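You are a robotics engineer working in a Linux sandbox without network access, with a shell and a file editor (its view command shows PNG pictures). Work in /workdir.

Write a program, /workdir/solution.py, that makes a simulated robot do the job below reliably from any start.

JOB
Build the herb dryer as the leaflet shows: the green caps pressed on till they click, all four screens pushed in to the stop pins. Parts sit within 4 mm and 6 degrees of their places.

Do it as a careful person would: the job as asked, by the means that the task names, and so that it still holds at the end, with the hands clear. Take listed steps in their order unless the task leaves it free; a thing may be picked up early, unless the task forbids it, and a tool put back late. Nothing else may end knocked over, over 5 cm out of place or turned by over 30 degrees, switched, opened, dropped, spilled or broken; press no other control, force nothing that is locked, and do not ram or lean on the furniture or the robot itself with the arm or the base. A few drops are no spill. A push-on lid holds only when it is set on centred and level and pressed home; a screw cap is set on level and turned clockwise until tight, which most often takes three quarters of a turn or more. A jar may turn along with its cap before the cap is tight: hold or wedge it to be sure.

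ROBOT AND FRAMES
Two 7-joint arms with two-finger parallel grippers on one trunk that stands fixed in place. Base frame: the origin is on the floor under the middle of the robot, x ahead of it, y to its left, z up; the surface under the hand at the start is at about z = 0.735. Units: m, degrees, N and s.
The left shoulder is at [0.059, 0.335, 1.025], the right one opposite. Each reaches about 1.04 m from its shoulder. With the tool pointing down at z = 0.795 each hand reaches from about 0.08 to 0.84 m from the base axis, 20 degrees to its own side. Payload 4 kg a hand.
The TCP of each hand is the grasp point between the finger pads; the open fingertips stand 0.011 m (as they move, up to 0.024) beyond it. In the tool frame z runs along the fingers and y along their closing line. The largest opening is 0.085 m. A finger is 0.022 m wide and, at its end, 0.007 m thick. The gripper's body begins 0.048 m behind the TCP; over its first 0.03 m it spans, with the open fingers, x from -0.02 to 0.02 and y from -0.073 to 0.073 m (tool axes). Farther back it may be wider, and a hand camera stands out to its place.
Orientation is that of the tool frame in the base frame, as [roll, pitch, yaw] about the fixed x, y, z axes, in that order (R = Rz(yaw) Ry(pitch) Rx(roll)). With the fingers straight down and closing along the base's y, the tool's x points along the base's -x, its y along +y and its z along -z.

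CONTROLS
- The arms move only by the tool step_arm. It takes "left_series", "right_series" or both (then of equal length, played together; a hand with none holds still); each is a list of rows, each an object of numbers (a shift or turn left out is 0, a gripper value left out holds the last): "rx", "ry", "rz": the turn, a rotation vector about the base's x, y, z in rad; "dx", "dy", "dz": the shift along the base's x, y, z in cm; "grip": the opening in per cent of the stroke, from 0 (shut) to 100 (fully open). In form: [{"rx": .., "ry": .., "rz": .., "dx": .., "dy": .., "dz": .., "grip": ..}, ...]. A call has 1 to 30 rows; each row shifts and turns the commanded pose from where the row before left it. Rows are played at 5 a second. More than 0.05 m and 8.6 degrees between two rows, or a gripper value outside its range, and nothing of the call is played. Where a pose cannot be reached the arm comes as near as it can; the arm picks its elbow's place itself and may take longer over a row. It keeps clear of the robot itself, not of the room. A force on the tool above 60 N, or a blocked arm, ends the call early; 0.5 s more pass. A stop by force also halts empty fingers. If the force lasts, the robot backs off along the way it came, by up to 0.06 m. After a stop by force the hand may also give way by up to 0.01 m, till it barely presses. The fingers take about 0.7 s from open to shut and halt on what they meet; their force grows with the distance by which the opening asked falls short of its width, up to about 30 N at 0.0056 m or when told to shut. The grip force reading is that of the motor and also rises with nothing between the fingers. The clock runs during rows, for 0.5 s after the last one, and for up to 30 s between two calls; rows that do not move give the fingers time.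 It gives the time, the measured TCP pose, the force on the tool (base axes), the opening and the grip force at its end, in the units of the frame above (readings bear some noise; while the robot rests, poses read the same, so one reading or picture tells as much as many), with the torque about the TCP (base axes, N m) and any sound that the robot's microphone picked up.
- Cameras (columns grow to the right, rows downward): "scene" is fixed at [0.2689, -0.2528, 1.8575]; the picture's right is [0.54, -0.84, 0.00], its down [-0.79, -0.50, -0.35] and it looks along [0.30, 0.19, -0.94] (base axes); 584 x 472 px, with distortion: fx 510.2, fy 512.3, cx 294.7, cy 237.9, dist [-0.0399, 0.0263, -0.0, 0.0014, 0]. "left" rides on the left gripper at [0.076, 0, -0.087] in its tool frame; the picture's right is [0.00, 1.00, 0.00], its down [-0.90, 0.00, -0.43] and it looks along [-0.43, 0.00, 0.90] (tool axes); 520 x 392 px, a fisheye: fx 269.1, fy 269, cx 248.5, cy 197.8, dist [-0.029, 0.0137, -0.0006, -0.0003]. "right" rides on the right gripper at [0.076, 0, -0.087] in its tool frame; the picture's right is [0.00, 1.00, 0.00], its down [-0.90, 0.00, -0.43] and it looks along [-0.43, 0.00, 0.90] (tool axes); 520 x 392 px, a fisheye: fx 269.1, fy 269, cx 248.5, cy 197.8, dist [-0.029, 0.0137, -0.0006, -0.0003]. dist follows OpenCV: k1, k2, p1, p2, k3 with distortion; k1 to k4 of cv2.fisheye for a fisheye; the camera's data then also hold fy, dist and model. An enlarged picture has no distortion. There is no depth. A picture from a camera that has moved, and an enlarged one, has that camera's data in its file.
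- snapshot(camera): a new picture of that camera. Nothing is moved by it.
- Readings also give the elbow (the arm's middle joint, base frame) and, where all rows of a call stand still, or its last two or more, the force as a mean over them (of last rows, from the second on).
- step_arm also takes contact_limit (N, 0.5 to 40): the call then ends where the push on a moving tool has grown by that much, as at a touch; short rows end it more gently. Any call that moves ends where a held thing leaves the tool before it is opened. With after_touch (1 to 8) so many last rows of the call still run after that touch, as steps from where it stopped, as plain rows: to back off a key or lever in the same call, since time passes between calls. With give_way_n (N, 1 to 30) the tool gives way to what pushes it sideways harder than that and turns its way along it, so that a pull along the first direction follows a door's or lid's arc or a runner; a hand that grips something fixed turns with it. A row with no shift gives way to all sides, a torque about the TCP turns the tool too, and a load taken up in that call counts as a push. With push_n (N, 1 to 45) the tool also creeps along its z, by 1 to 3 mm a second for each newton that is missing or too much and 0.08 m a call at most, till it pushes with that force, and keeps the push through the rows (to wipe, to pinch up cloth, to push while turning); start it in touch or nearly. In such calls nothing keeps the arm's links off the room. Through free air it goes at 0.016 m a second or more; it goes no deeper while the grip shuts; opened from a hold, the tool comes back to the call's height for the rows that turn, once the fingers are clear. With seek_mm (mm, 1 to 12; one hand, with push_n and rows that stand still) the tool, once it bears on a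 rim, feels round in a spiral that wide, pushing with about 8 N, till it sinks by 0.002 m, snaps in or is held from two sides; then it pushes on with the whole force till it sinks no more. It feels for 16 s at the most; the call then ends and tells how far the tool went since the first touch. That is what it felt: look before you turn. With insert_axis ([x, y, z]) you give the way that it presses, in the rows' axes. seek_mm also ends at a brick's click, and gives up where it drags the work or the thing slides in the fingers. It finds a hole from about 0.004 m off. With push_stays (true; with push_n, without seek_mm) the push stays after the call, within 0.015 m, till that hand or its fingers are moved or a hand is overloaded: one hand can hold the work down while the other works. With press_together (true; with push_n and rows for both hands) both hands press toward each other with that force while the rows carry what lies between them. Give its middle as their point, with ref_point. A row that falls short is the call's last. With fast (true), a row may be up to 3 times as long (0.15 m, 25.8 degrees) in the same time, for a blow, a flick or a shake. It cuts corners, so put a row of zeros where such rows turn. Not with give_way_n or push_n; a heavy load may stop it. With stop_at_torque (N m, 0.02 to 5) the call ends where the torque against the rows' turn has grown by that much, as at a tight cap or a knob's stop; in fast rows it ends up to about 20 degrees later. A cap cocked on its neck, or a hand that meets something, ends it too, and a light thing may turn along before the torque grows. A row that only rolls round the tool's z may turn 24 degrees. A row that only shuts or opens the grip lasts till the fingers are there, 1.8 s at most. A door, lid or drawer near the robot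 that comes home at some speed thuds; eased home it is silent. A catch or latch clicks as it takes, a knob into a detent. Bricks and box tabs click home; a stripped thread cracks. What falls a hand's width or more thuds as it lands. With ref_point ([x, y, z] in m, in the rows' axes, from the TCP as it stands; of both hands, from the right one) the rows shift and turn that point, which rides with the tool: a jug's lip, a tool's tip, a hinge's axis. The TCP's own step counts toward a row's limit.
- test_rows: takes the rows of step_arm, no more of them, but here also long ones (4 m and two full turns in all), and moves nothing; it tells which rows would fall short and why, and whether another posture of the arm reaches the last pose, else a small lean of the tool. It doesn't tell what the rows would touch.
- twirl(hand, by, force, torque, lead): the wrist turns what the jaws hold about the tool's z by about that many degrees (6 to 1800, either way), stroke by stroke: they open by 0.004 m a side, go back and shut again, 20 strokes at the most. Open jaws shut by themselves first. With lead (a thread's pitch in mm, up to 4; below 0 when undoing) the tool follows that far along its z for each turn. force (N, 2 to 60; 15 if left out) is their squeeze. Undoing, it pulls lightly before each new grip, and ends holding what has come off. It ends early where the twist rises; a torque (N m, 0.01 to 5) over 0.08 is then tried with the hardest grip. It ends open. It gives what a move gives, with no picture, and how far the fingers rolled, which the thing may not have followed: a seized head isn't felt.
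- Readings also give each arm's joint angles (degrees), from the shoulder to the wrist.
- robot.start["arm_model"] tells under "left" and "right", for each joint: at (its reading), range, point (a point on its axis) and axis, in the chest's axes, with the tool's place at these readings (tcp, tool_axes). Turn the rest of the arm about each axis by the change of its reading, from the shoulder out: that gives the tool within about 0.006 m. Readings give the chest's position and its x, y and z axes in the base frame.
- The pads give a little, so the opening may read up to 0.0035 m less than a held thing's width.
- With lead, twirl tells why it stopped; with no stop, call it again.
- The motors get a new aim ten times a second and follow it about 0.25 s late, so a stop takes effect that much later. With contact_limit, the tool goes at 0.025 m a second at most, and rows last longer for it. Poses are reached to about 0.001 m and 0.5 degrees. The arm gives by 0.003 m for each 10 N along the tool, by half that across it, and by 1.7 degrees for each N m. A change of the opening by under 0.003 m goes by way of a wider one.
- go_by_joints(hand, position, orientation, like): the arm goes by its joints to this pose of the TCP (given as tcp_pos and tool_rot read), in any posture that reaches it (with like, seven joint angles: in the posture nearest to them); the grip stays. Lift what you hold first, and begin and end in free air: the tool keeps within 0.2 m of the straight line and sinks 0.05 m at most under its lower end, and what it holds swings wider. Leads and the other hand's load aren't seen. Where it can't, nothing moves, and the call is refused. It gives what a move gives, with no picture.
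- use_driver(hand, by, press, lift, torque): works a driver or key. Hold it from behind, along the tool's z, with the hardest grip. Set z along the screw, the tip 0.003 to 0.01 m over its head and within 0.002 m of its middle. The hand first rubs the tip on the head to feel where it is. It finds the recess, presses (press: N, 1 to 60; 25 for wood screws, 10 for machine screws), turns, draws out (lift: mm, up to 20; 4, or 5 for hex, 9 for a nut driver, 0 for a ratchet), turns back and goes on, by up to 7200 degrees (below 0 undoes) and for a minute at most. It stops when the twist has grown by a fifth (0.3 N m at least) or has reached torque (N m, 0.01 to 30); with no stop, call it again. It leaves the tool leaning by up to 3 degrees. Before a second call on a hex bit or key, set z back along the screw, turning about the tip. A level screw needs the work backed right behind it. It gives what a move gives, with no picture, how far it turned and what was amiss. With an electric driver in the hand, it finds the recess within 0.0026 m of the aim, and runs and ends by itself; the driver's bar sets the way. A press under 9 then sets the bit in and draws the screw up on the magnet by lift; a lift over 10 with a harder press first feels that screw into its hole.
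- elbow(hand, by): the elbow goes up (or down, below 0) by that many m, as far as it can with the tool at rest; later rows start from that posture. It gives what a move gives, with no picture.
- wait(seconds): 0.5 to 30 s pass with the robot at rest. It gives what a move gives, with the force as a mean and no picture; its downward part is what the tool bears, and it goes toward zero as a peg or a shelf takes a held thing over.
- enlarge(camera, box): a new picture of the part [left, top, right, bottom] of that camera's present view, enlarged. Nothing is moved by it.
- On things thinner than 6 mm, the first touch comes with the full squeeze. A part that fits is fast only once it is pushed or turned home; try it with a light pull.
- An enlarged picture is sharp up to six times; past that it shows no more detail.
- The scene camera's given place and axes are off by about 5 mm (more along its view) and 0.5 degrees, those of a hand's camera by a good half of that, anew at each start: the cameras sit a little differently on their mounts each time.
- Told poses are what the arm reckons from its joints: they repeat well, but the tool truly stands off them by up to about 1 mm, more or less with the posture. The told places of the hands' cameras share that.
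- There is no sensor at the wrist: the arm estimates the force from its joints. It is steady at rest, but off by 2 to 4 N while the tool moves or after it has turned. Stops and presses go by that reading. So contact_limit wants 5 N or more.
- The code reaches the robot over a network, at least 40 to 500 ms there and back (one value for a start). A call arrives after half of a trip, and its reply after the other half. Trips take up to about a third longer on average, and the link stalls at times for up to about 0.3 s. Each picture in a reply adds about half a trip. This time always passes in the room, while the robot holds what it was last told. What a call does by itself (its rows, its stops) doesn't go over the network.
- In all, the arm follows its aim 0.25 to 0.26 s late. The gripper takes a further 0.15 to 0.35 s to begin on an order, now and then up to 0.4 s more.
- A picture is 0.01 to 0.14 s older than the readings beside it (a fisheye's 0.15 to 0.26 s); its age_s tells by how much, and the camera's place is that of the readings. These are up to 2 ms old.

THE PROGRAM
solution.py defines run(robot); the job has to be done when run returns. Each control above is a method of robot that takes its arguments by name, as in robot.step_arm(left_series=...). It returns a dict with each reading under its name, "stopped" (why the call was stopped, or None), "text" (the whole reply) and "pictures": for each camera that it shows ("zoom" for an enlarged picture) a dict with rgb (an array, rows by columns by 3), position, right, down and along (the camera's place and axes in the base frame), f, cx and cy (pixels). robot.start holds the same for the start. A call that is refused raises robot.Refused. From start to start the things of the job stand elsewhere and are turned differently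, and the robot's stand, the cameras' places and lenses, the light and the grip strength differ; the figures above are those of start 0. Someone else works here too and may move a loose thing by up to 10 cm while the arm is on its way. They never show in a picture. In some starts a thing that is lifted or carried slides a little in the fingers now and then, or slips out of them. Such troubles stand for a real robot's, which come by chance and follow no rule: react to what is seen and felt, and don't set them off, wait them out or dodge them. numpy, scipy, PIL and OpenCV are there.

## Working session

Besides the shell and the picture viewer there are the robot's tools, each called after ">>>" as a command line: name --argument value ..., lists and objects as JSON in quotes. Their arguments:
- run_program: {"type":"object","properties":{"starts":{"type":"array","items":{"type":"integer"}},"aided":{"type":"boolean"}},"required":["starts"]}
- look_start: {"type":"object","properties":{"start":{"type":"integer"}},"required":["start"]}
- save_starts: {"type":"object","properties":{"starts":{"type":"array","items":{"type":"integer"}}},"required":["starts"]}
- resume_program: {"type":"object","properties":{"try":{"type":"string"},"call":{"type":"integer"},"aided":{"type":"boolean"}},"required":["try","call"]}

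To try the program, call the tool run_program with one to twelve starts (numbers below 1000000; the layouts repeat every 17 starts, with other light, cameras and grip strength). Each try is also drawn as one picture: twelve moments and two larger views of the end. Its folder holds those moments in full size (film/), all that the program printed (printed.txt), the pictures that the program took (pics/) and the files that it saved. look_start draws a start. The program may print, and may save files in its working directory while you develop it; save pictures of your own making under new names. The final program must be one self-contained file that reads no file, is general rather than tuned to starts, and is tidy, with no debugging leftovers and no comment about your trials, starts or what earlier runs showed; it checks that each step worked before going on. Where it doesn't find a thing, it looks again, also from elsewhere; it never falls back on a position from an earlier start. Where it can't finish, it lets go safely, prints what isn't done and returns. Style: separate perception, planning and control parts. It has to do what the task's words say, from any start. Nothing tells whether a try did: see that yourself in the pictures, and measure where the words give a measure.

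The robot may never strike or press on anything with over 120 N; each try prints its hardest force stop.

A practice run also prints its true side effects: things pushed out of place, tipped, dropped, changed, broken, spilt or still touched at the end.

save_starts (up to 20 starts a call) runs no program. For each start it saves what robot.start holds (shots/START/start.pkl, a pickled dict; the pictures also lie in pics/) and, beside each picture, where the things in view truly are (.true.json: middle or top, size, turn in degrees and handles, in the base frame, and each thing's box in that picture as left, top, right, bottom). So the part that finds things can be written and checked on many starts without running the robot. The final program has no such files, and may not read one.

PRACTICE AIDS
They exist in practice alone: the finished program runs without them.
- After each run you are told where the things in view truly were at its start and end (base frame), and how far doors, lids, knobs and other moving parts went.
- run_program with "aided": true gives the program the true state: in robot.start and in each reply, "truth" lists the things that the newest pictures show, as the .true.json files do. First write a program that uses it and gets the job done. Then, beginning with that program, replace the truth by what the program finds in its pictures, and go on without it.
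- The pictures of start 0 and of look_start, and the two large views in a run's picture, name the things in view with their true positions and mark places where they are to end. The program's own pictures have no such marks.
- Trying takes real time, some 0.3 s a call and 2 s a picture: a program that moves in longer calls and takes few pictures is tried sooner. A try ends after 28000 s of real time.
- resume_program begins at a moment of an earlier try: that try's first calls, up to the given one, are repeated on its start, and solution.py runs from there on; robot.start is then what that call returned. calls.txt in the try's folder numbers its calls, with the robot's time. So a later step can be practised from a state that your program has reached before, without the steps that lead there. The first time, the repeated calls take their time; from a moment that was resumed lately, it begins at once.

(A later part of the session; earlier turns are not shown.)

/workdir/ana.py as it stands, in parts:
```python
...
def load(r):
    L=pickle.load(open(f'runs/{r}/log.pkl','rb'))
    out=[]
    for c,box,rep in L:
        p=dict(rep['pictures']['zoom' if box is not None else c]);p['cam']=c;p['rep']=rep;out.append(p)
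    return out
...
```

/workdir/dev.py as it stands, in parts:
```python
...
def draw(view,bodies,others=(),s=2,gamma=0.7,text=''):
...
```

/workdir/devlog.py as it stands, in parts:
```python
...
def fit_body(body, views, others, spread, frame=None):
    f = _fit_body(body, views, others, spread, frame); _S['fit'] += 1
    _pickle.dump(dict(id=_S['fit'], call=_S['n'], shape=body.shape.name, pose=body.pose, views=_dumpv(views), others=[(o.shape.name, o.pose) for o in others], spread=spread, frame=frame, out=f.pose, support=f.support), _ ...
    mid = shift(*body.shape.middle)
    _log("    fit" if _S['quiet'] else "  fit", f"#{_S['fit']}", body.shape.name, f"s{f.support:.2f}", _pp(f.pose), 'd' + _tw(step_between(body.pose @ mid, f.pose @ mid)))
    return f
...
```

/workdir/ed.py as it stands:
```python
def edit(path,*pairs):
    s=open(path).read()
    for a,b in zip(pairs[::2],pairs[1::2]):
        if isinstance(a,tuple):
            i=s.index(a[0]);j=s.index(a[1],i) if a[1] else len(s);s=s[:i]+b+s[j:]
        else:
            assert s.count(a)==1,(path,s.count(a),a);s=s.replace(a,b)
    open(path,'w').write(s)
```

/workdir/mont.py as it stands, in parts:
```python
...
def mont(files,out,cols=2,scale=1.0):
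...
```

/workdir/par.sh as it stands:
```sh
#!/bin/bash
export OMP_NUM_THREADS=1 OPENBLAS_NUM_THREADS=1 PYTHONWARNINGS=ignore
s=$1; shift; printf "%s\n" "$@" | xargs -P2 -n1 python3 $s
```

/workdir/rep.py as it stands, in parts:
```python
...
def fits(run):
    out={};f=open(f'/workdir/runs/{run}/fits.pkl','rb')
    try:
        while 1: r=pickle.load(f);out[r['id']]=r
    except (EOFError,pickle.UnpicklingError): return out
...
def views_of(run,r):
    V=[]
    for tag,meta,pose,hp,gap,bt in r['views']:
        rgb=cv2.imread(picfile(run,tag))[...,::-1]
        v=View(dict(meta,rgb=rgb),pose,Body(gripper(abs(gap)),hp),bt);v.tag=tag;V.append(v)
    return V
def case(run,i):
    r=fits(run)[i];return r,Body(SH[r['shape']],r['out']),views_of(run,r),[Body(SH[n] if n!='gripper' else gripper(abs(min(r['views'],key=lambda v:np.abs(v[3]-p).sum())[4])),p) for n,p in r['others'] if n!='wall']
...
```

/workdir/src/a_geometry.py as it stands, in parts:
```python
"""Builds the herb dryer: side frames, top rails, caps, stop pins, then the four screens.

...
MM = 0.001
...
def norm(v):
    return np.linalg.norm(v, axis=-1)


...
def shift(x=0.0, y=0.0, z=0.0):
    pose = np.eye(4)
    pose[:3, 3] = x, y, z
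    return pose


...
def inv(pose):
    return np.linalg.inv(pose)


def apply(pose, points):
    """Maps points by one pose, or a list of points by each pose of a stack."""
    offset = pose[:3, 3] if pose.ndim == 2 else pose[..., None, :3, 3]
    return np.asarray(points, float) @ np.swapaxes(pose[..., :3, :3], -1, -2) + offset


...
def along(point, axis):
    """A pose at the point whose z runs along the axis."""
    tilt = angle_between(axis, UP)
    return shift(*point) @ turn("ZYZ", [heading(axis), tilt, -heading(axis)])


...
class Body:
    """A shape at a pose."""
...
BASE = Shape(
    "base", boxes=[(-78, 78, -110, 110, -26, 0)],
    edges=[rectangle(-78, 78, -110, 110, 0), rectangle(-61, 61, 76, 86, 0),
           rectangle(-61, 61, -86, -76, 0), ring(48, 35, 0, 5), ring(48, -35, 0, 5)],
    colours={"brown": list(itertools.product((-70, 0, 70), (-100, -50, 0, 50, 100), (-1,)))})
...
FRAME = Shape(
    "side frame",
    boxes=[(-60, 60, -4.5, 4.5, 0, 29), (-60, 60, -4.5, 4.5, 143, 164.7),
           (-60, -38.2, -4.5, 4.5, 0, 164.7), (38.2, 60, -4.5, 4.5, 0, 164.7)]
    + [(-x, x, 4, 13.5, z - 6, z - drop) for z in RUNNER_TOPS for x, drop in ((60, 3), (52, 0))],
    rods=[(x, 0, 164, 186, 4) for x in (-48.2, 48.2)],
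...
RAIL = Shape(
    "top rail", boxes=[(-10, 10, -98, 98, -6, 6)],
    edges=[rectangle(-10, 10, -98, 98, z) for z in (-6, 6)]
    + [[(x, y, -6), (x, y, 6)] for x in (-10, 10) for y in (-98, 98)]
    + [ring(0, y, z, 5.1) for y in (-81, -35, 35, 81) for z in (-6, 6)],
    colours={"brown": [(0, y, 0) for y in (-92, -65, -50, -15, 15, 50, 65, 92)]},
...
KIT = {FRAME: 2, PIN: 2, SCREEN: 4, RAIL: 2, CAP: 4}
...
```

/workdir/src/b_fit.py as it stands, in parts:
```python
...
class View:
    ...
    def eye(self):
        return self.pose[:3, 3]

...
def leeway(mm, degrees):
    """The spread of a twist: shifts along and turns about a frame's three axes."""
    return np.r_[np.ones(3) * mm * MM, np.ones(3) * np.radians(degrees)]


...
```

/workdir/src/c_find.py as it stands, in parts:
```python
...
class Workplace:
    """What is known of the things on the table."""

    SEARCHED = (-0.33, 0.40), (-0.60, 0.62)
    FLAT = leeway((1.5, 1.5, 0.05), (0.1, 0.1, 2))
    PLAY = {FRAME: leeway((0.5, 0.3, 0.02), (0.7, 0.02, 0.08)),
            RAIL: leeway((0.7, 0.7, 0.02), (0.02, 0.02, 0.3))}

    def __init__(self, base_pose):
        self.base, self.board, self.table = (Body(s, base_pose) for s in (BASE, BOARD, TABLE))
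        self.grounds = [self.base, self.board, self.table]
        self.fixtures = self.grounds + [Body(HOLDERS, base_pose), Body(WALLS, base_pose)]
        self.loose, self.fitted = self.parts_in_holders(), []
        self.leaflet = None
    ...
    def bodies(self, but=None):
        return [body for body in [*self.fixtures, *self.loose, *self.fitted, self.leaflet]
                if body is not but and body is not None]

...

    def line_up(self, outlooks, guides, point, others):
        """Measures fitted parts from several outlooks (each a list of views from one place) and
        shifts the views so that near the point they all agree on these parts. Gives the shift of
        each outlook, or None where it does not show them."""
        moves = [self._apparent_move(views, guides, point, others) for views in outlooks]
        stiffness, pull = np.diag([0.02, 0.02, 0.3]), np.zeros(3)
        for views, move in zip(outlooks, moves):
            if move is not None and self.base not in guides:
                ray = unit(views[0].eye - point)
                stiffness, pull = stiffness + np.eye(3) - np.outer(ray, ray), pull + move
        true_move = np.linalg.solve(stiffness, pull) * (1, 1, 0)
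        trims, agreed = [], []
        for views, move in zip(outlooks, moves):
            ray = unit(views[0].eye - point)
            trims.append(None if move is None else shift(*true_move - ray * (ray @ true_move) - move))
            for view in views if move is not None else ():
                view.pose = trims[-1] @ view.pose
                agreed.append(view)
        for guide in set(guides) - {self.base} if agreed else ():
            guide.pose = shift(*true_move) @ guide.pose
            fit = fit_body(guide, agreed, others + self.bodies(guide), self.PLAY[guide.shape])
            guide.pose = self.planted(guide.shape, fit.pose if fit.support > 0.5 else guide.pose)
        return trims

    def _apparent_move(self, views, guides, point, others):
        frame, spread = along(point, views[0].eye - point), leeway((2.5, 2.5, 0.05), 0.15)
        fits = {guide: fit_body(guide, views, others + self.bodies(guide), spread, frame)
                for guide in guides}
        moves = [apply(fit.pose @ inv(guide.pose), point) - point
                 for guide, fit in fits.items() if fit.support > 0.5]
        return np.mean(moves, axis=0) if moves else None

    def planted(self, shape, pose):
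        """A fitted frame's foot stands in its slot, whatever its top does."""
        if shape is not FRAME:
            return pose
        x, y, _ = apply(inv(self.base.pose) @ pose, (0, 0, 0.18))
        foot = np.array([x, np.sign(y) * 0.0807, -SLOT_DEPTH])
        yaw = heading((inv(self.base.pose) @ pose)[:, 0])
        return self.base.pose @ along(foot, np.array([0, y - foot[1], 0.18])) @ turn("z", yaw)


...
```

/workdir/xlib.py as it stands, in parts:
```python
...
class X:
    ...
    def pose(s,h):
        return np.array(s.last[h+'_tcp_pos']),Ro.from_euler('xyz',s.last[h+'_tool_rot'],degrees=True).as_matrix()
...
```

```bash
cd /workdir && python3 lg.py 015_start8 165 380 'wait| J |CALIB' | cut -c1-170 | head -150
```

```text
165 MEASURE_ENTERED 
165 LINE_UP 
165 #63 base s0.94 (520.4 -134.1 770.1)(0 -0.1 0.2) d(-0.2 0.1 0)(0 -0.1 0)
165 #64 base s0.91 (520.1 -134.6 770.3)(-0.3 0 0) d(-0.5 -0.4 0.2)(-0.3 0 -0.1)
165 LINE_UP -(0.2 -0.1 0) (0.3 0.4 0.2)
165 #65 frame s0.84 (521.8 -53.8 752.5)(-0.1 0 -179.8) d(1.2 -0.2 -0.2)(1.3 0 0)
165 MEASURE_ENTERED -seen=True (521.8 -53.8 752.5)(-0.1 0 -179.8) ENTERED seated=True off(1.4 -0.5 0.5)(0.1 0 0.1)
165 FIT_PART ===== rear rail
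165 INSPECT 
166 l J (502.5 128.9 1091.2) F(1 0 -1) gap25.2
167 l J (408.6 252.0 1137.9) F(-1 -2 -1) gap25.2
168 l J (300.1 306.0 1079.5) F(-3 -4 2) gap25.2
169 r J (351.9 -94.2 905.1) F(0 0 0) gap25.2
172 r J (414.2 -143.9 916.8) F(-1 -2 0) gap25.2
174 #66 rail s0.95 (400.7 -134.7 750.6)(0.1 -0.5 0) d(1.0 0.7 0.4)(-0.5 0.4 0.3)
174 #67 rail s0.61 (402.1 -133.5 754.0)(-0.2 -15.3 0.1) d(2.4 1.9 3.7)(-0.7 15.6 0.4)
174 #68 rail s0.75 (399.6 -134.9 749.6)(-0.2 13.2 0.1) d(-0.1 0.5 -0.7)(-0.8 -15.9 0.4)
174 #69 rail s0.53 (404.9 -134.8 746.6)(0.2 87.5 0.3) d(5.2 0.6 -3.7)(-0.6 -1.7 0.4)
174 #70 rail s0.94 (400.7 -134.9 750.1)(0 0 -0.1) d(0 -0.2 0)(0 0 0)
174 #71 rail s0.98 (400.4 -134.7 750.1)(0 -0.1 0) d(-0.3 0 0)(0 -0.1 0)
174 INSPECT -(400.6 -134.8 750.1)(0 0 0)
174 NEXT_TRANSFER 
174 NEXT_TRANSFER -right 0/-90>0/-90 area210 cost7.4 (0 0 19.6)(180.0 0 90.0)
174 PICK 
175 r rows1(0 0 0) grip42 (413.9 -143.8 916.7) F(0 -2 0) gap35.9
176 r J (411.1 -143.2 904.3) F(-2 -1 2) gap35.9
177 r J (400.4 -135.3 814.4) F(-2 -1 3) gap35.9
179 #72 rail s0.97 (399.9 -134.6 750.1)(0 0 180.0) d(-0.6 0.3 0)(-0.1 0 0)
180 r rows3(-0.8 0.5 -17.6) L7.0 (399.8 -135.1 796.6) F(0 0 2) gap35.9
181 r rows7(0 0.2 -26.9) L7.0 (399.8 -134.6 770.0) F(-2 0 -2) gap35.9
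182 r rows1(0 0 0) grip0 (399.7 -134.6 770.2) F(-1 -1 -1) gap20.0
184 T rail (401 -134 795) -90.0 0
184 r rows8(0 0 45.0) (400.0 -134.1 815.2) F(-2 0 -2) gap20.0
185 T rail (401 -134 795) -90.0 1
186 #73 rail s0.93 (399.9 -133.9 795.5)(0.4 0.6 179.7) d(-0.3 0.1 0.7)(-0.6 0 0.3)
187 T rail (411 -128 969) -85.0 10
187 r J (407.8 -131.0 988.7) F(-1 0 -2) gap20.0
188 T rail (518 -110 1000) -88.0 8
188 r J (515.4 -112.5 1019.5) F(-2 0 -2) gap20.0
189 T rail (571 -134 970) -90.0 0
189 r J (570.3 -134.1 989.9) F(-2 0 -2) gap20.0
189 INSERT 
189 POST_WATCHER 
190 l J (423.5 144.9 1115.0) F(-2 1 -4) gap25.2
191 l J (570.2 25.1 955.1) F(-2 1 -4) gap25.2
191 POST_WATCHER -2 angle 69
191 PASS_GATE 
196 LINE_UP 
196 #75 frame s0.77 (520.2 -214.8 752.1)(-0.1 0 0.3) d(-1.0 0.2 0)(0.2 0 0.1)
196 #76 frame s0.94 (520.8 -215.7 751.8)(-0.4 0.1 0.3) d(-0.3 -0.2 -0.3)(-0.1 0.1 0.1)
196 #77 frame s0.92 (520.5 -215.7 752.1)(-0.4 0 0.2) d(-0.2 -0.3 0)(-0.1 0 0.1)
196 LINE_UP -(0.5 0 0) (-0.4 -0.1 0.4)
196 #78 rail s0.93 (570.1 -134.1 970.0)(0.1 0.1 -180.0) d(0.3 -0.1 -0.7)(0.5 0 0)
197 T rail (570 -134 960) -91.0 5
197 r rows4(-0.5 -1.0 -10.5) L7.0 (569.2 -135.8 979.6) F(1 0 1) gap20.0
198 T rail (570 -133 959) -90.0 5
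202 LINE_UP 
202 #80 frame s0.86 (520.8 -215.0 752.1)(-0.1 0 0.2) d(0.3 0 0)(0 0 0)
202 #81 frame s0.97 (520.3 -215.4 752.0)(-0.2 0.1 0.3) d(-0.1 -0.3 0)(-0.1 0.1 0.1)
202 LINE_UP -(-0.1 0 0) (0.1 0 0.1)
202 #83 rail s0.95 (569.4 -133.6 959.2)(-4.8 0.2 179.5) d(0 0.2 0.2)(0 -0.1 0)
203 T rail (570 -134 954) -91.0 5
203 r rows2(0 -0.1 -4.3) L7.0 (569.4 -135.7 974.3) F(0 -1 0) gap20.0
204 T rail (570 -134 946) -91.0 5
204 r rows8(0 0.1 -8.8) L7.0 (569.3 -135.4 966.1) F(-1 0 0) gap20.0
209 #85 rail s0.93 (569.5 -133.8 946.2)(-5.2 -0.3 179.5) d(-0.1 -0.4 -0.1)(0 0.1 0.1)
210 T rail (570 -135 945) -91.0 5
210 r rows1(0 -1.0 -1.0) L7.0 (569.6 -136.6 964.9) F(-1 0 0) gap20.0
210 PASS_GATE 
215 LINE_UP 
215 #87 frame s0.75 (519.7 -53.6 752.1)(-0.1 0 -179.9) d(-2.0 -0.2 0)(-0.1 0 0)
215 #88 frame s0.79 (519.2 -56.3 756.5)(-0.3 -0.2 -179.7) d(-2.3 -3.2 4.4)(0.1 0.2 0.2)
215 #89 frame s0.73 (519.8 -57.0 752.1)(-0.4 0 -179.9) d(0 0.7 0)(0.2 0 0)
215 LINE_UP -(0 -1.4 -2.1) (0 1.5 -2.1)
215 #90 rail s0.92 (569.7 -134.6 942.4)(-4.7 -0.2 179.6) d(0.1 0.5 -2.8)(-0.1 0 -0.1)
216 T rail (570 -140 948) -90.0 5
216 T frame (521 -212 846) 90.0 1
216 r rows2(-1.1 -4.9 2.8) L7.0 (568.8 -141.6 967.8) F(0 1 -1) gap20.0
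217 T rail (569 -140 948) -90.0 5
221 LINE_UP 
221 #92 frame s0.70 (521.0 -54.7 751.8)(-1.2 0 -179.8) d(1.3 -0.7 -0.2)(-0.3 0 0)
221 #93 frame s0.75 (519.7 -53.6 752.1)(-1.5 0 -179.8) d(-0.1 0 0.1)(0 0 0)
221 #94 frame s0.71 (520.3 -54.4 752.1)(-1.2 0 -179.9) d(-0.1 -0.1 0)(-0.3 0 0)
221 LINE_UP -(-0.7 0.1 0.1) (0.7 -0.1 0.1)
221 #95 rail s0.68 (568.6 -139.9 944.9)(-4.8 0.5 -179.5) d(-0.4 -0.4 0.1)(-0.1 0 0.5)
222 T rail (569 -139 943) -91.0 5
222 r rows2(0.5 0.4 -4.1) L7.0 (568.6 -140.9 963.6) F(-1 0 1) gap20.0
223 T rail (569 -139 936) -90.0 6
223 r rows8(0.1 0 -9.0) L7.0 (568.5 -140.7 956.4) F(0 -1 3) gap20.0
228 #97 rail s0.67 (568.8 -139.2 933.7)(-5.6 -0.3 -179.5) d(0.4 -0.4 -0.2)(0.1 0.2 0.3)
229 T frame (521 -55 846) -90.0 2
229 T rail (570 -133 934) -91.0 7
229 T frame (521 -209 845) 90.0 1
229 r rows3(-0.4 7.5 -5.3) L7.0 (568.8 -133.3 953.4) F(-1 -2 6) gap20.0
230 T frame (521 -56 846) -90.0 2
230 r rows8(-0.1 0 -7.3) L7.0 (569.0 -133.2 953.5) F(0 0 3) gap20.0 TOUCH8
231 r rows11(-0.7 -0.2 -11.0) L7.0 (568.8 -133.2 953.4) F(0 1 1) gap20.0 TOUCH7
232 T frame (521 -58 845) -90.0 0
232 T rail (570 -139 934) -91.0 7
232 r rows1(0 0 0) grip42 (568.6 -133.4 953.3) F(0 0 0) gap35.6
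233 r rows5(-0.3 0.3 44.9) (568.0 -133.3 998.4) F(0 1 0) gap35.6
237 MEASURE_ENTERED 
237 LINE_UP 
237 #99 frame s0.83 (519.3 -218.2 748.9)(0.5 0.1 0.1) d(-1.1 -4.1 -3.1)(0.5 0.1 -0.2)
237 #100 frame s0.76 (520.1 -54.5 751.8)(-1.1 -0.1 -179.9) d(0 -0.3 -0.3)(-0.4 0.1 0)
237 #101 frame s0.86 (521.7 -214.1 751.4)(0.1 0.1 0.3) d(1.3 0.5 -0.6)(0.2 0.1 0)
237 #102 frame s0.54 (520.8 -53.9 752.6)(-1.5 -0.1 -179.8) d(0.7 -0.3 0.5)(0 0.1 0.1)
237 #103 frame s0.50 (520.6 -55.1 752.1)(-1.9 0 -179.9) d(-0.1 0.3 0)(0.4 0 0)
237 #104 frame s0.52 (520.1 -217.3 752.1)(-0.1 0 0.3) d(-0.9 0 0)(0 0 0)
237 LINE_UP -(0.7 0.5 0.2) (-0.7 -0.5 0.9)
237 #105 rail s0.56 (569.4 -137.4 930.3)(-2.4 0 179.6) d(0.4 -3.3 -0.4)(2.6 0 -0.6)
237 MEASURE_ENTERED -seen=True (569.4 -137.4 930.3)(-2.4 0 179.6) ENTERED seated=False off(0.9 1.2 7.6)(2.4 0 -0.2)
237 INSPECT 
238 l J (409.7 76.7 1103.2) F(-2 -1 -5) gap25.2
239 l J (299.9 306.0 1079.9) F(-2 -4 1) gap25.2
240 r J (569.0 -191.0 1088.9) F(-1 0 0) gap35.6
243 r J (489.2 -147.7 1054.7) F(2 0 -3) gap35.6
244 r J (472.5 -80.3 1054.7) F(3 1 -2) gap35.6
247 r J (451.8 -107.6 1040.0) F(2 -2 2) gap35.6
248 r J (438.1 -106.3 1015.7) F(0 -5 7) gap35.6
249 r J (414.8 -81.8 962.5) F(-5 -7 13) gap35.6
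251 MEASURE_ENTERED 
251 LINE_UP 
251 #106 frame s0.92 (520.5 -214.4 750.5)(1.2 0 0.2) d(0.5 -0.3 -1.6)(0.5 0 -0.1)
251 #107 frame s0.60 (520.6 -50.3 754.6)(-2.4 -0.1 -179.8) d(0.1 3.1 2.5)(0.1 0.1 0)
251 #108 frame s0.92 (520.5 -215.3 752.8)(1.0 0 0.2) d(0.4 -1.0 0.8)(0.4 0 -0.1)
251 #109 frame s0.58 (517.8 -48.1 747.5)(-2.4 0 -179.9) d(-2.8 5.4 -4.5)(0.1 0 -0.1)
251 #110 frame s0.90 (520.5 -215.6 752.5)(1.0 -0.1 0.2) d(0.2 -1.2 0.5)(0.4 -0.1 -0.1)
251 #111 frame s0.50 (520.3 -49.4 751.8)(-2.1 -0.1 -179.8) d(-0.1 4.6 -0.2)(-0.3 0.1 0.1)
251 #112 frame s0.70 (518.9 -52.6 752.0)(-0.7 0 -179.9) d(-1.2 1.8 0.2)(-1.7 0 0)
251 #113 frame s0.58 (520.0 -214.8 752.1)(1.2 0 0.1) d(0.4 -2.6 0)(0.6 0 -0.1)
251 LINE_UP -(-0.9 0.2 0.2) (1.1 -0.5 0.8) (-0.1 0.3 -0.7)
251 #114 rail s0.61 (571.5 -138.1 932.7)(-7.3 0.4 179.4) d(2.1 -0.7 2.5)(4.9 -0.5 -0.1)
251 MEASURE_ENTERED -seen=True (571.5 -138.1 932.7)(-7.3 0.4 179.4) ENTERED seated=False off(3.9 -1.6 10.0)(7.3 -0.4 -0.9)
251 INSPECT -(571.5 -138.1 932.7)(-7.3 0.4 179.4)
251 PICK 
252 r rows1(0 0 0) grip42 (414.7 -81.7 963.0) F(-6 -8 13) gap35.6
253 r J (481.7 -157.3 1031.3) F(0 -2 4) gap35.6
254 r J (571.2 -130.0 990.2) F(0 -1 0) gap35.6
256 #115 rail s0.90 (569.9 -139.2 932.7)(-7.2 0.4 179.5) d(-1.6 -1.1 0)(0 0 0.1)
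257 r rows3(-1.7 -3.4 -17.4) L7.0 (569.2 -133.7 973.2) F(1 1 -1) gap35.6
258 r rows7(0.2 -3.6 -26.6) L7.0 (569.7 -137.2 946.3) F(1 0 -1) gap35.6
259 T frame (521 -59 845) -90.0 0
259 T rail (571 -139 934) -90.0 7
259 r rows1(0 0 0) grip0 (569.8 -136.9 946.8) F(0 0 0) gap20.0
261 T rail (571 -139 934) -91.0 8
261 r rows1(0 0 0.2) (569.8 -137.1 947.1) F(-1 0 0) gap20.0
263 #116 rail s0.94 (570.7 -138.1 934.4)(-7.3 0.9 179.2) d(0.8 1.4 1.4)(0 0 0.1)
263 INSERT 
263 POST_WATCHER 
```

```bash
cd /workdir && cp -r src /tmp/src015 && cat > e5.py <<'EOF'
from ed import edit
edit('src/c_find.py',
('        moves = [self._apparent_move(views','        for guide in set(guides)'),
'''        sightings = [self._apparent_move(views, guides, point, others) for views in outlooks]
        trust, pull = (sum(column) for column in zip(*sightings))
        true_move = np.linalg.solve(trust + np.diag([0.02, 0.02, 0.3]), pull)
        true_move *= (0, 0, 0) if self.base in guides else (1, 1, 0)
        trims, agreed = [], []
        for views, (trust, move) in zip(outlooks, sightings):
            trims.append(shift(*trust @ true_move - move) if trust.any() else None)
            for view in views if trust.any() else ():
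                view.pose = trims[-1] @ view.pose
                agreed.append(view)
''',
('    def _apparent_move(','    def planted('),
'''    def _apparent_move(self, views, guides, point, others):
        """A matrix that tells how well (0 to 1) the views show a move of the guides in each
        direction, and the move that they show, weighted by it. No move shows along the line of
        sight, nor along edges that all run alike."""
        frame, spread = along(point, views[0].eye - point), leeway((2.5, 2.5, 0.05), self.SWAY)
        across, information, pull = frame[:3, :2], np.zeros((3, 3)), np.zeros(3)
        for guide in guides:
            fit = fit_body(guide, views, others + self.bodies(guide), spread, frame)
            if fit.support > 0.5:
                doubt = inv(fit.information + np.diag(spread ** -2))[:2, :2]
                information += across @ inv(doubt) @ across.T
                move = apply(fit.pose @ inv(guide.pose), point) - point
                pull += across @ inv(doubt) @ across.T @ move
        damping = inv(information + np.eye(3) / (0.25 * MM) ** 2)
        return (information @ damping) @ (information @ damping), information @ damping @ damping @ pull

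''',
'    SEARCHED = (-0.33','    SWAY = 0.15\n    SEARCHED = (-0.33')
EOF
python3 e5.py && cat > t17.py <<'EOF'
"""replay of line-ups from untrimmed views: python3 t17.py RUN"""
from rep import *
import re
def lineups(run):
    out=[];cur=None
    for l in open(f'runs/{run}/log.txt'):
        if 'LINE_UP ->' in l: out.append((cur,l.split('->')[1].strip()));cur=None
        elif 'LINE_UP' in l: cur=[]
        elif cur is not None and ' fit #' in l: cur.append(int(re.search(r'#(\d+)',l)[1]))
    return out
def eyes(run):
    E=[]
    for i,r in fits(run).items():
        if r['shape']=='side frame' and len(r['views'])>=4:
            for v in r['views']:
                e=apply(inv(v[3]),v[2][:3,3])
                if not any(np.allclose(v[5],k) for k,_ in E): E.append((v[5],e))
            return E
def untrim(run,V):
    for v in V:
        e=next(e for k,e in eyes(run) if np.allclose(k,v.board_tint));v.pose=v.pose.copy();v.pose[:3,3]=apply(v.hand.pose,e)
    return V
def setup(run,ids):
    F=fits(run);A=[i for i in ids if np.isclose(F[i]['spread'][2],0.00005)]
    tags=list(dict.fromkeys(F[i]['views'][0][0] for i in A));first=[i for i in A if F[i]['views'][0][0]==tags[0]]
    r,b,V,O=case(run,A[0]);B=O+[Body(b.shape,r['pose'])]
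    w=Workplace(next(o.pose for o in B if o.shape is BASE));w.loose=[o for o in B if o.shape in KIT];w.fitted=[]
    guides=[next(o for o in w.bodies() if o.shape.name==F[i]['shape'] and np.allclose(o.pose,F[i]['pose'])) for i in first]
    outlooks=[untrim(run,views_of(run,next(F[i] for i in A if F[i]['views'][0][0]==t))) for t in tags]
    return w,outlooks,guides,r['frame'][:3,3],[o for o in O if o.shape.name=='gripper']
if __name__=='__main__':
    run=sys.argv[1];res=[];real=fit_body
    for ids,old in lineups(run):
        row=dict(call=fits(run)[ids[0]]['call'],ids=ids,old=old)
        for sway in (0.15,0.6):
            w,outlooks,guides,point,hands=setup(run,ids);w.SWAY=sway;S=[]
            def fb(*a):
                f=real(*a);S.append(f.support);return f
            dev.fit_body=fb
            before=[g.pose for g in guides];T=w.line_up(outlooks,guides,point,hands)
            row[sway]=dict(S=S,T=[None if t is None else t[:3,3]*1000 for t in T],mv=[(apply(g.pose@inv(p),point)-point)*1000 for g,p in zip(guides,before)]);row['g']=[g.shape.name for g in guides]
        res.append(row)
    pickle.dump(res,open(f'/tmp/lu_{run}.pkl','wb'))
EOF
time ./par.sh t17.py 015_start8 015_start5 015_start2 015_start13 2>&1 | tail
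```

```text
  File "/workdir/rep.py", line 24, in case
    r=fits(run)[i];return r,Body(SH[r['shape']],r['out']),views_of(run,r),[Body(SH[n] if n!='gripper' else gripper(abs(min(r['views'],key=lambda v:np.abs(v[3]-p).sum())[4])),p) for n,p in r['others'] if n!='wall']
                                                          ~~~~~~~~^^^^^^^
  File "/workdir/rep.py", line 20, in views_of
    rgb=cv2.imread(picfile(run,tag))[...,::-1]
                   ~~~~~~~^^^^^^^^^
  File "/workdir/rep.py", line 16, in picfile
    def picfile(run,tag): return f'/workdir/runs/{run}/pics/{tag}.png' if tag.startswith('000_') else picmap(run)[int(tag.split('_')[0])]
                                                                                                      ~~~~~~~~~~~^^^^^^^^^^^^^^^^^^^^^^^^
KeyError: 941
real	2m39.645s
user	4m52.136s
sys	0m2.570s
```

```bash
cd /workdir && ls /tmp/lu_*; python3 - <<'EOF'
from ed import edit
edit('t17.py',"        row=dict(call","        try: setup(run,ids)\n        except KeyError: break\n        row=dict(call")
EOF
cat > t18.py <<'EOF'
import pickle,sys,numpy as np
f=lambda v:'None' if v is None else '('+' '.join(f'{x:.1f}' for x in v).replace('-0.0','0').replace('0.','.')+')'
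K=None;tot={}
for run in sys.argv[1:]:
    for r in pickle.load(open(f'/tmp/lu_{run}.pkl','rb')):
        K=[k for k in r if not isinstance(k,str)]
        big=max(np.linalg.norm(t) if t is not None else 0 for k in K for t in r[k]['T'])
        for k in K: tot.setdefault(k,[]).append((np.mean(r[k]['S']),max(np.linalg.norm(t) if t is not None else 0 for t in r[k]['T']),sum(t is None for t in r[k]['T'])))
        if big>1.6: print(run[-2:],r['call'],r['ids'][0],r['g'][0][-5:],*[' | '+','.join(f'{s*100:.0f}' for s in r[k]['S'])+' '+''.join(map(f,r[k]['T']))+' mv'+''.join(f(m[:2]) for m in r[k]['mv']) for k in K])
for k,v in tot.items(): v=np.array(v);print(k,len(v),v.mean(0),np.percentile(v[:,1],[50,90,99]))
EOF
time ./par.sh t17.py 015_start2 015_start13 2>&1 | tail -3; python3 t18.py 015_start8 015_start5 015_start2 015_start13
```

```text
/tmp/lu_015_start13.pkl
/tmp/lu_015_start5.pkl
/tmp/lu_015_start8.pkl
t8 108 46 base  | 90,91 (.3 1.7 0)(0 -.5 -.1) mv(0 .0)  | 91,92 (.3 1.6 0)(0 -.4 -.1) mv(0 .0)
t8 215 87 frame  | 76,79,51 (.1 -.5 -.8)(-.1 1.0 -1.4) mv(-1.0 -5.1)  | 76,79,56 (0 -.5 -.7)(.0 .8 -1.1) mv(-1.0 -5.6)
t8 251 106 frame  | 93,61,92,58,90,49,57,72 (.8 .4 .3)(-.5 -1.8 1.0)(-.1 1.5 -.4) mv(.3 -.8)(-1.5 7.8)  | 94,89,92,94,90,89,50,47 (1.0 .6 .5)(-.9 -.8 .2)(.1 .2 .5) mv(.6 .4)(.6 .4)
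t5 138 51 base  | 90,92 (1.2 -1.1 -.3)(.2 .9 .4) mv(0 0)  | 90,92 (1.3 -1.0 -.4)(.2 .9 .4) mv(0 0)
13 144 51 base  | 88,88 (-1.8 .3 .5)(-.3 .6 -1.3) mv(0 .0)  | 88,88 (-1.8 .3 .5)(-.3 .5 -1.3) mv(0 .0)
13 151 55 base  | 85,90 (-1.9 .0 .6)(-.3 .6 -1.4) mv(0 .0)  | 84,91 (-1.8 .0 .5)(-.3 .4 -1.4) mv(0 .0)
13 168 61 base  | 82,92 (-1.9 .5 .5)(-.4 .3 -1.2) mv(0 .0)  | 82,92 (-1.8 .5 .5)(-.4 .2 -1.2) mv(0 .0)
13 752 368 frame  | 91,82,94,83,84,76 (.5 -.5 .1)(-.6 .8 -1.0) mv(.1 .4)(.1 -.1)  | 93,81,91,88,80,84 (.4 -.5 .1)(-.5 1.0 -1.3) mv(-.2 .4)(.1 -.1)
0.15 133 [0.82648481 0.8790791  0.09022556] [0.89990659 1.44585849 1.98230019]
0.6 133 [0.82932173 0.79195489 0.09022556] [0.78454635 1.45490541 1.85880063]
real	1m31.022s
user	2m58.279s
sys	0m1.843s
```

```bash
cd /workdir && cat > e5.py <<'EOF'
from ed import edit
edit('src/c_find.py',
('    def line_up(','    def planted('),
'''    def line_up(self, outlooks, guides, point, others):
        """Measures fitted parts from several outlooks (each a list of views from one place) and
        shifts the views so that near the point they all agree on these parts. Gives the shift of
        each outlook, or None where it does not show them."""
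        doubts = MM * np.array([(0.8, 0.8, 0.8)] * len(outlooks)
                               + [self.DRIFT[guide.shape] for guide in guides])
        rows, values, shown = list(np.diag(1 / doubts.ravel())), [0.0] * doubts.size, set()
        for (k, views), (j, guide) in itertools.product(enumerate(outlooks),
                                                        enumerate(guides, len(outlooks))):
            for direction, move in self._apparent_moves(views, guide, point, others):
                row = np.zeros(doubts.shape)
                row[j], row[k] = direction, -direction
                rows.append(row.ravel())
                values.append(direction @ move)
                shown.add(k)
        shifts = [shift(*move) for move in (np.linalg.pinv(rows) @ values).reshape(-1, 3)]
        for k in shown:
            for view in outlooks[k]:
                view.pose = shifts[k] @ view.pose
        for guide, move in zip(guides, shifts[len(outlooks):]):
            if shown and guide is not self.base:
                guide.pose = self.planted(guide.shape, move @ guide.pose)
                fit = fit_body(guide, sum((outlooks[k] for k in shown), []),
                               others + self.bodies(guide), self.PLAY[guide.shape])
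                if fit.support > 0.5:
                    guide.pose = self.planted(guide.shape, fit.pose)
        return [shifts[k] if k in shown else None for k in range(len(outlooks))]

    def _apparent_moves(self, views, guide, point, others):
        """How a guide seems to have moved at the point, once for each direction in which the views
        show that well; a direction's length is its weight. No move shows along the line of sight,
        nor along edges that all run alike."""
        frame, spread = along(point, views[0].eye - point), leeway((2.5, 2.5, 0.05), self.SWAY)
        fit = fit_body(guide, views, others + self.bodies(guide), spread, frame)
        move = apply(fit.pose @ inv(guide.pose), point) - point
        variances, axes = np.linalg.eigh(inv(fit.information + np.diag(spread ** -2))[:2, :2])
        return [(frame[:3, :2] @ axis / np.hypot(doubt, 0.15 * MM), move)
                for doubt, axis in zip(np.sqrt(variances), axes.T)
                if fit.support > 0.5 and doubt < 0.35 * MM]

''',
'    PLAY = {FRAME','    DRIFT = {BASE: (0.01, 0.01, 0.01), FRAME: (2, 4, 0.01), RAIL: (2, 3, 0.01)}\n    PLAY = {FRAME')
EOF
python3 e5.py; time ./par.sh t17.py 015_start8 015_start5 015_start2 015_start13 2>&1 | tail -3; python3 t18.py 015_start8 015_start5 015_start2 015_start13
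```

```text
t8 108 46 base  | 90,91 (.3 1.7 0)(0 -.6 -.1) mv(0 .0)  | 91,92 (.3 1.7 0)(-.1 -.5 -.2) mv(0 .0)
t8 215 87 frame  | 76,79,67 (-.1 -1.0 -1.5)(.2 1.2 -1.6) mv(-1.4 -4.6)  | 76,79,68 (-.1 -1.0 -1.6)(.2 1.2 -1.6) mv(-1.3 -4.5)
t8 221 92 frame  | 65,76,68 (0 -.9 -1.4)(-.1 .9 -1.3) mv(.2 -.4)  | 69,77,66 (-.1 -1.0 -1.6)(0 1.0 -1.4) mv(.3 -.3)
t5 138 51 base  | 90,92 (1.3 -1.1 -.4)(.2 .9 .4) mv(0 0)  | 90,92 (1.3 -1.1 -.4)(.2 .9 .4) mv(0 0)
t5 528 248  rail  | 86,96,91 (-.7 .6 .0)(.9 -.5 -1.3) mv(-1.1 -.3)  | 87,96,88 (.1 .1 0)(.0 0 -1.4) mv(-.4 -.8)
t5 533 253  rail  | 84,97,88 (-.7 .5 .0)(.7 -.4 -1.4) mv(-.2 -.5)  | 84,97,87 (-.1 .1 0)(.0 0 -1.5) mv(.4 -.9)
t2 818 381 frame  | 83,80,96,86,91,82 (-1.1 .2 -1.3)(.6 -.3 -.7) mv(.9 .6)(1.9 1.2)  | 85,81,97,86,88,81 (-.9 .3 -1.1)(.3 -.4 -.8) mv(.6 .6)(1.5 1.3)
t2 870 412 frame  | 84,74,97,83,92,83 (-1.4 .1 -1.0)(1.2 -.2 -.8) mv(.8 1.2)(.4 1.1)  | 84,76,97,85,90,84 None(.1 0 0) mv(-.1 1.2)(-.6 .1)
13 144 51 base  | 88,88 (-1.9 .3 .6)(-.3 .6 -1.3) mv(0 .0)  | 88,88 (-1.9 .3 .5)(-.3 .5 -1.3) mv(0 .0)
13 151 55 base  | 85,90 (-2.0 .0 .6)(-.3 .6 -1.4) mv(0 .0)  | 84,91 (-1.9 .0 .6)(-.3 .5 -1.4) mv(0 .0)
13 168 61 base  | 82,92 (-2.1 .5 .5)(-.4 .4 -1.2) mv(0 .0)  | 82,92 (-2.1 .6 .5)(-.4 .3 -1.3) mv(0 .0)
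13 634 303 base  | 94,92 (-1.2 1.2 .2)(.6 .0 -.5) mv(0 .0)  | 94,93 (-1.3 1.1 .2)(.5 0 -.6) mv(0 .0)
13 752 368 frame  | 91,82,94,83,83,81 (.5 -.9 .1)(-.5 .9 -1.1) mv(0 .3)(.1 -.2)  | 93,81,91,88,76,60 (-.1 -1.2 0)(.1 1.2 -1.9) mv(-.6 .2)(.5 -.3)
13 785 381 frame  | 78,78,80,85,76,82 (-1.5 -.3 -1.1)(1.2 .3 -.7) mv(.8 1.2)(.4 -.7)  | 79,80,80,84,90,85 None(0 0 -.1) mv(-1.1 1.7)(-1.0 .1)
13 790 389 frame  | 69,70,79,82,75,78 (-1.5 -.2 -1.0)(1.3 .3 -.8) mv(.7 -.2)(.2 -.3)  | 69,75,84,84,71,58 (0 .3 0)(-.1 -.3 -.6) mv(-1.2 -.1)(-.3 -1.2)
13 804 399 frame  | 92,86,92,84,82,80 (-1.8 0 -.3)(1.6 .1 -.6) mv(.5 -.6)(.8 -.1)  | 87,88,92,82,76,59 (-1.8 .4 -.3)(1.7 -.4 -1.3) mv(.5 -.4)(.6 .2)
13 903 445 base  | 84,96,69 (.0 .3 .3)(-1.7 1.5 -1.0)(.5 .2 .5) mv(0 .0)  | 74,97,71 (.2 -.2 .1)None(.4 .1 .5) mv(0 .0)
13 917 462 base  | 91,97,0 (-1.5 -.5 .3)(-1.0 -.3 -.8)None mv(0 .0)  | 90,97,0 (-1.5 -.5 .3)(-1.0 -.4 -.8)None mv(0 .0)
0.15 133 [0.82970617 1.03722677 0.09022556] [1.06958868 1.68152888 2.17957449]
0.6 133 [0.83188738 0.91371341 0.15789474] [0.93583543 1.51400662 2.19001592]
real	2m33.352s
user	4m35.101s
sys	0m2.584s
```

```bash
cd /workdir && cat > t19.py <<'EOF'
from rep import *
T=[]
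for i in sys.argv[2:]:
    r,b,V,O=case(sys.argv[1],int(i))
    for v in V: T.append(cv2.resize(draw(v,[b],O,s=1.0,text=f"#{i} {v.tag} s{r['support']:.2f}"),(600,600)))
mont(T,'/tmp/o.png',2)
EOF
python3 t19.py 015_start8 87 88
```

```text
(no output)
```

View /tmp/o.png

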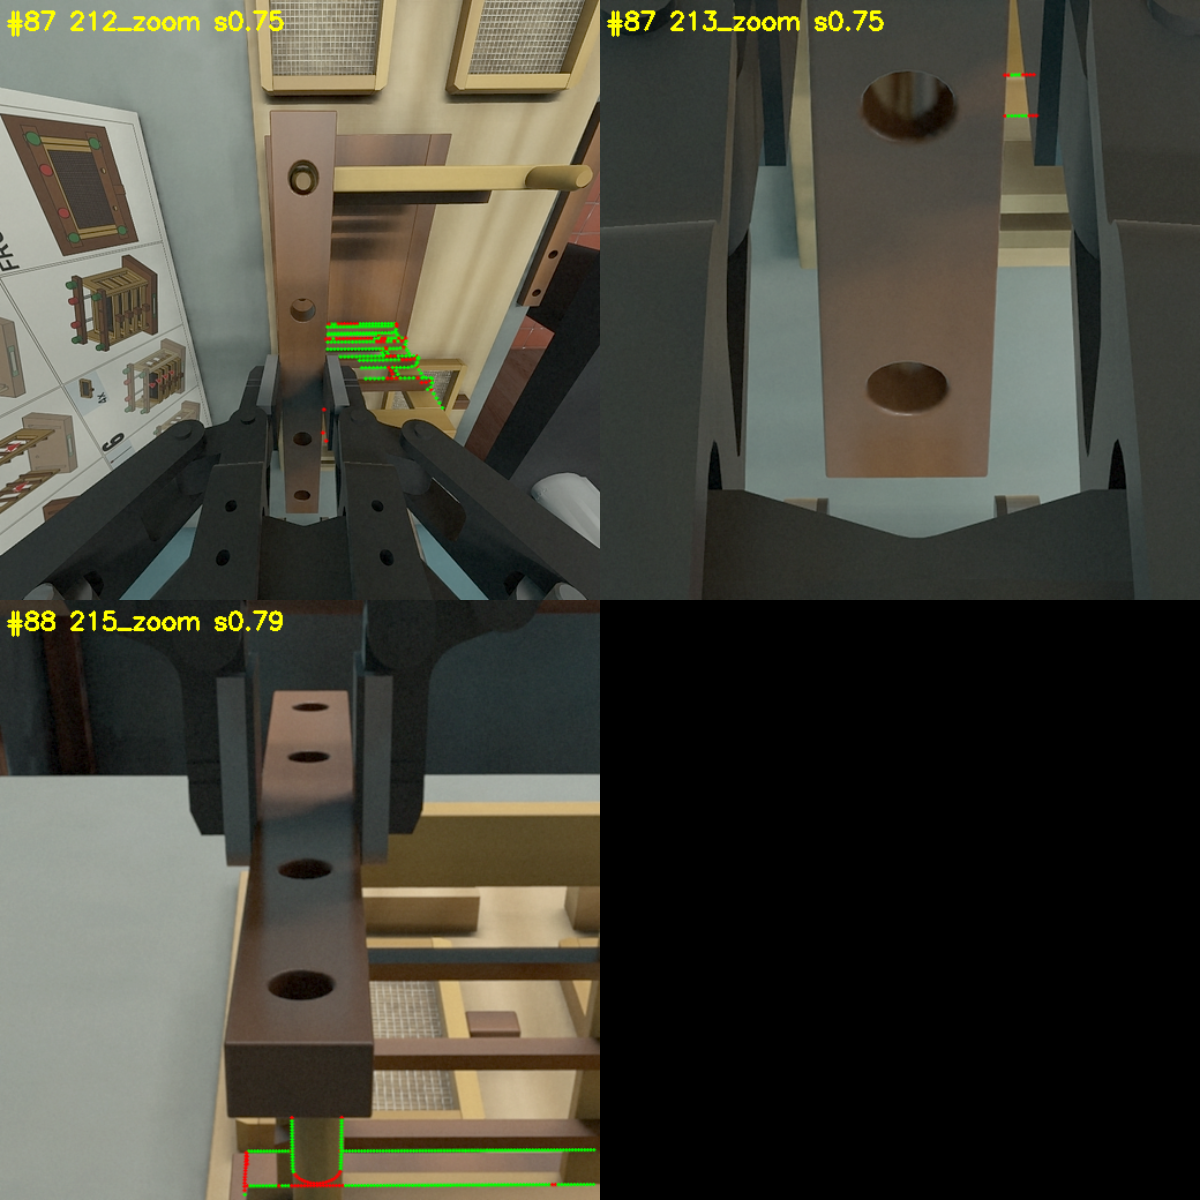

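```bash
cd /workdir && cat > t20.py <<'EOF'
from t17 import *
for run in sys.argv[1:]:
    F=fits(run);o=[];last=None
    for ids,old in lineups(run):
        A=[i for i in ids if np.isclose(F[i]['spread'][2],0.00005)]
        if not any(n=='gripper' for n,_ in F[A[0]]['others']): continue
        nxt=F.get(ids[-1]+1)
        if not nxt or nxt['shape'] not in('side frame','top rail') or not np.isclose(nxt['spread'][0],0.0015): continue
        d=[F[i]['frame'][:3,2] for i in A];key=np.round(np.array(d)*5).tolist()
        if key!=last: o.append(nxt['shape'][-5:]+' '.join('(%.1f %.1f %.1f)%.0f'%(*F[i]['frame'][:3,2],F[i]['support']*100) for i in A).replace('0.','.'))
        last=key
    print(run,*o,sep='\n  ')
EOF
python3 t20.py 015_start{0,2,5,7,13} | paste - - | cut -c1-120
```

```text
015_start0	  frame(.3 -.0 1.0)94 (-.5 .8 .4)99
  frame(.3 .0 1.0)88 (-.9 .0 .4)84	   rail(-.0 -.2 1.0)89 (-.0 .9 .5)88
   rail(.0 -.9 .4)72 (.0 .6 .8)81	   rail(-.0 -.2 1.0)92 (.0 .9 .5)93
   rail(-.0 -.9 .4)70 (.0 .6 .8)87	015_start2
  frame(-.4 .0 .9)93 (-.5 .8 .2)97	  frame(-.4 -.0 .9)92 (-.8 .5 .2)94
   rail(.0 .9 .4)86 (.0 -.6 .8)92	   rail(.0 .5 .9)98 (.0 -.9 .5)82
   rail(.0 .0 1.0)97 (-.9 .3 .2)83	   rail(.0 -.8 .6)78 (-.9 -.3 .2)73
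015_start5	  frame(.3 -.0 1.0)93 (-.9 .0 .4)94
   rail(.0 .7 .7)54 (-.9 .3 .2)89	   rail(.0 -.1 1.0)88 (-.9 -.3 .2)86
   rail(.0 .8 .5)62 (-.8 .2 .6)81	   rail(.0 .1 1.0)87 (-.8 -.2 .6)80
015_start7	  frame(.3 -.0 1.0)92 (-.4 .8 .4)78
  frame(.3 -.0 1.0)90 (-.9 -.0 .4)90	   rail(-.0 -.2 1.0)82 (-.0 .9 .3)89
   rail(-.0 -.3 1.0)84 (.0 .9 .3)98	   rail(-.0 -.9 .4)75 (-.0 .8 .6)80
   rail(-.0 -.2 1.0)86 (-.0 .9 .5)94	   rail(.0 -.3 1.0)81 (-.0 .9 .5)94
   rail(.0 -.9 .4)77 (-.0 .6 .8)90	015_start13
  frame(.3 -.0 1.0)94 (-.9 -.0 .4)93	  frame(.3 .0 1.0)87 (-1.0 .0 .2)87
   rail(-.0 .7 .7)74 (.0 -.8 .6)91	   rail(-.0 -.1 1.0)96 (.0 -.9 .3)80
   rail(-.0 .8 .7)72 (.0 -.8 .6)79	   rail(-.0 -.1 1.0)90 (.0 -.9 .3)84
```

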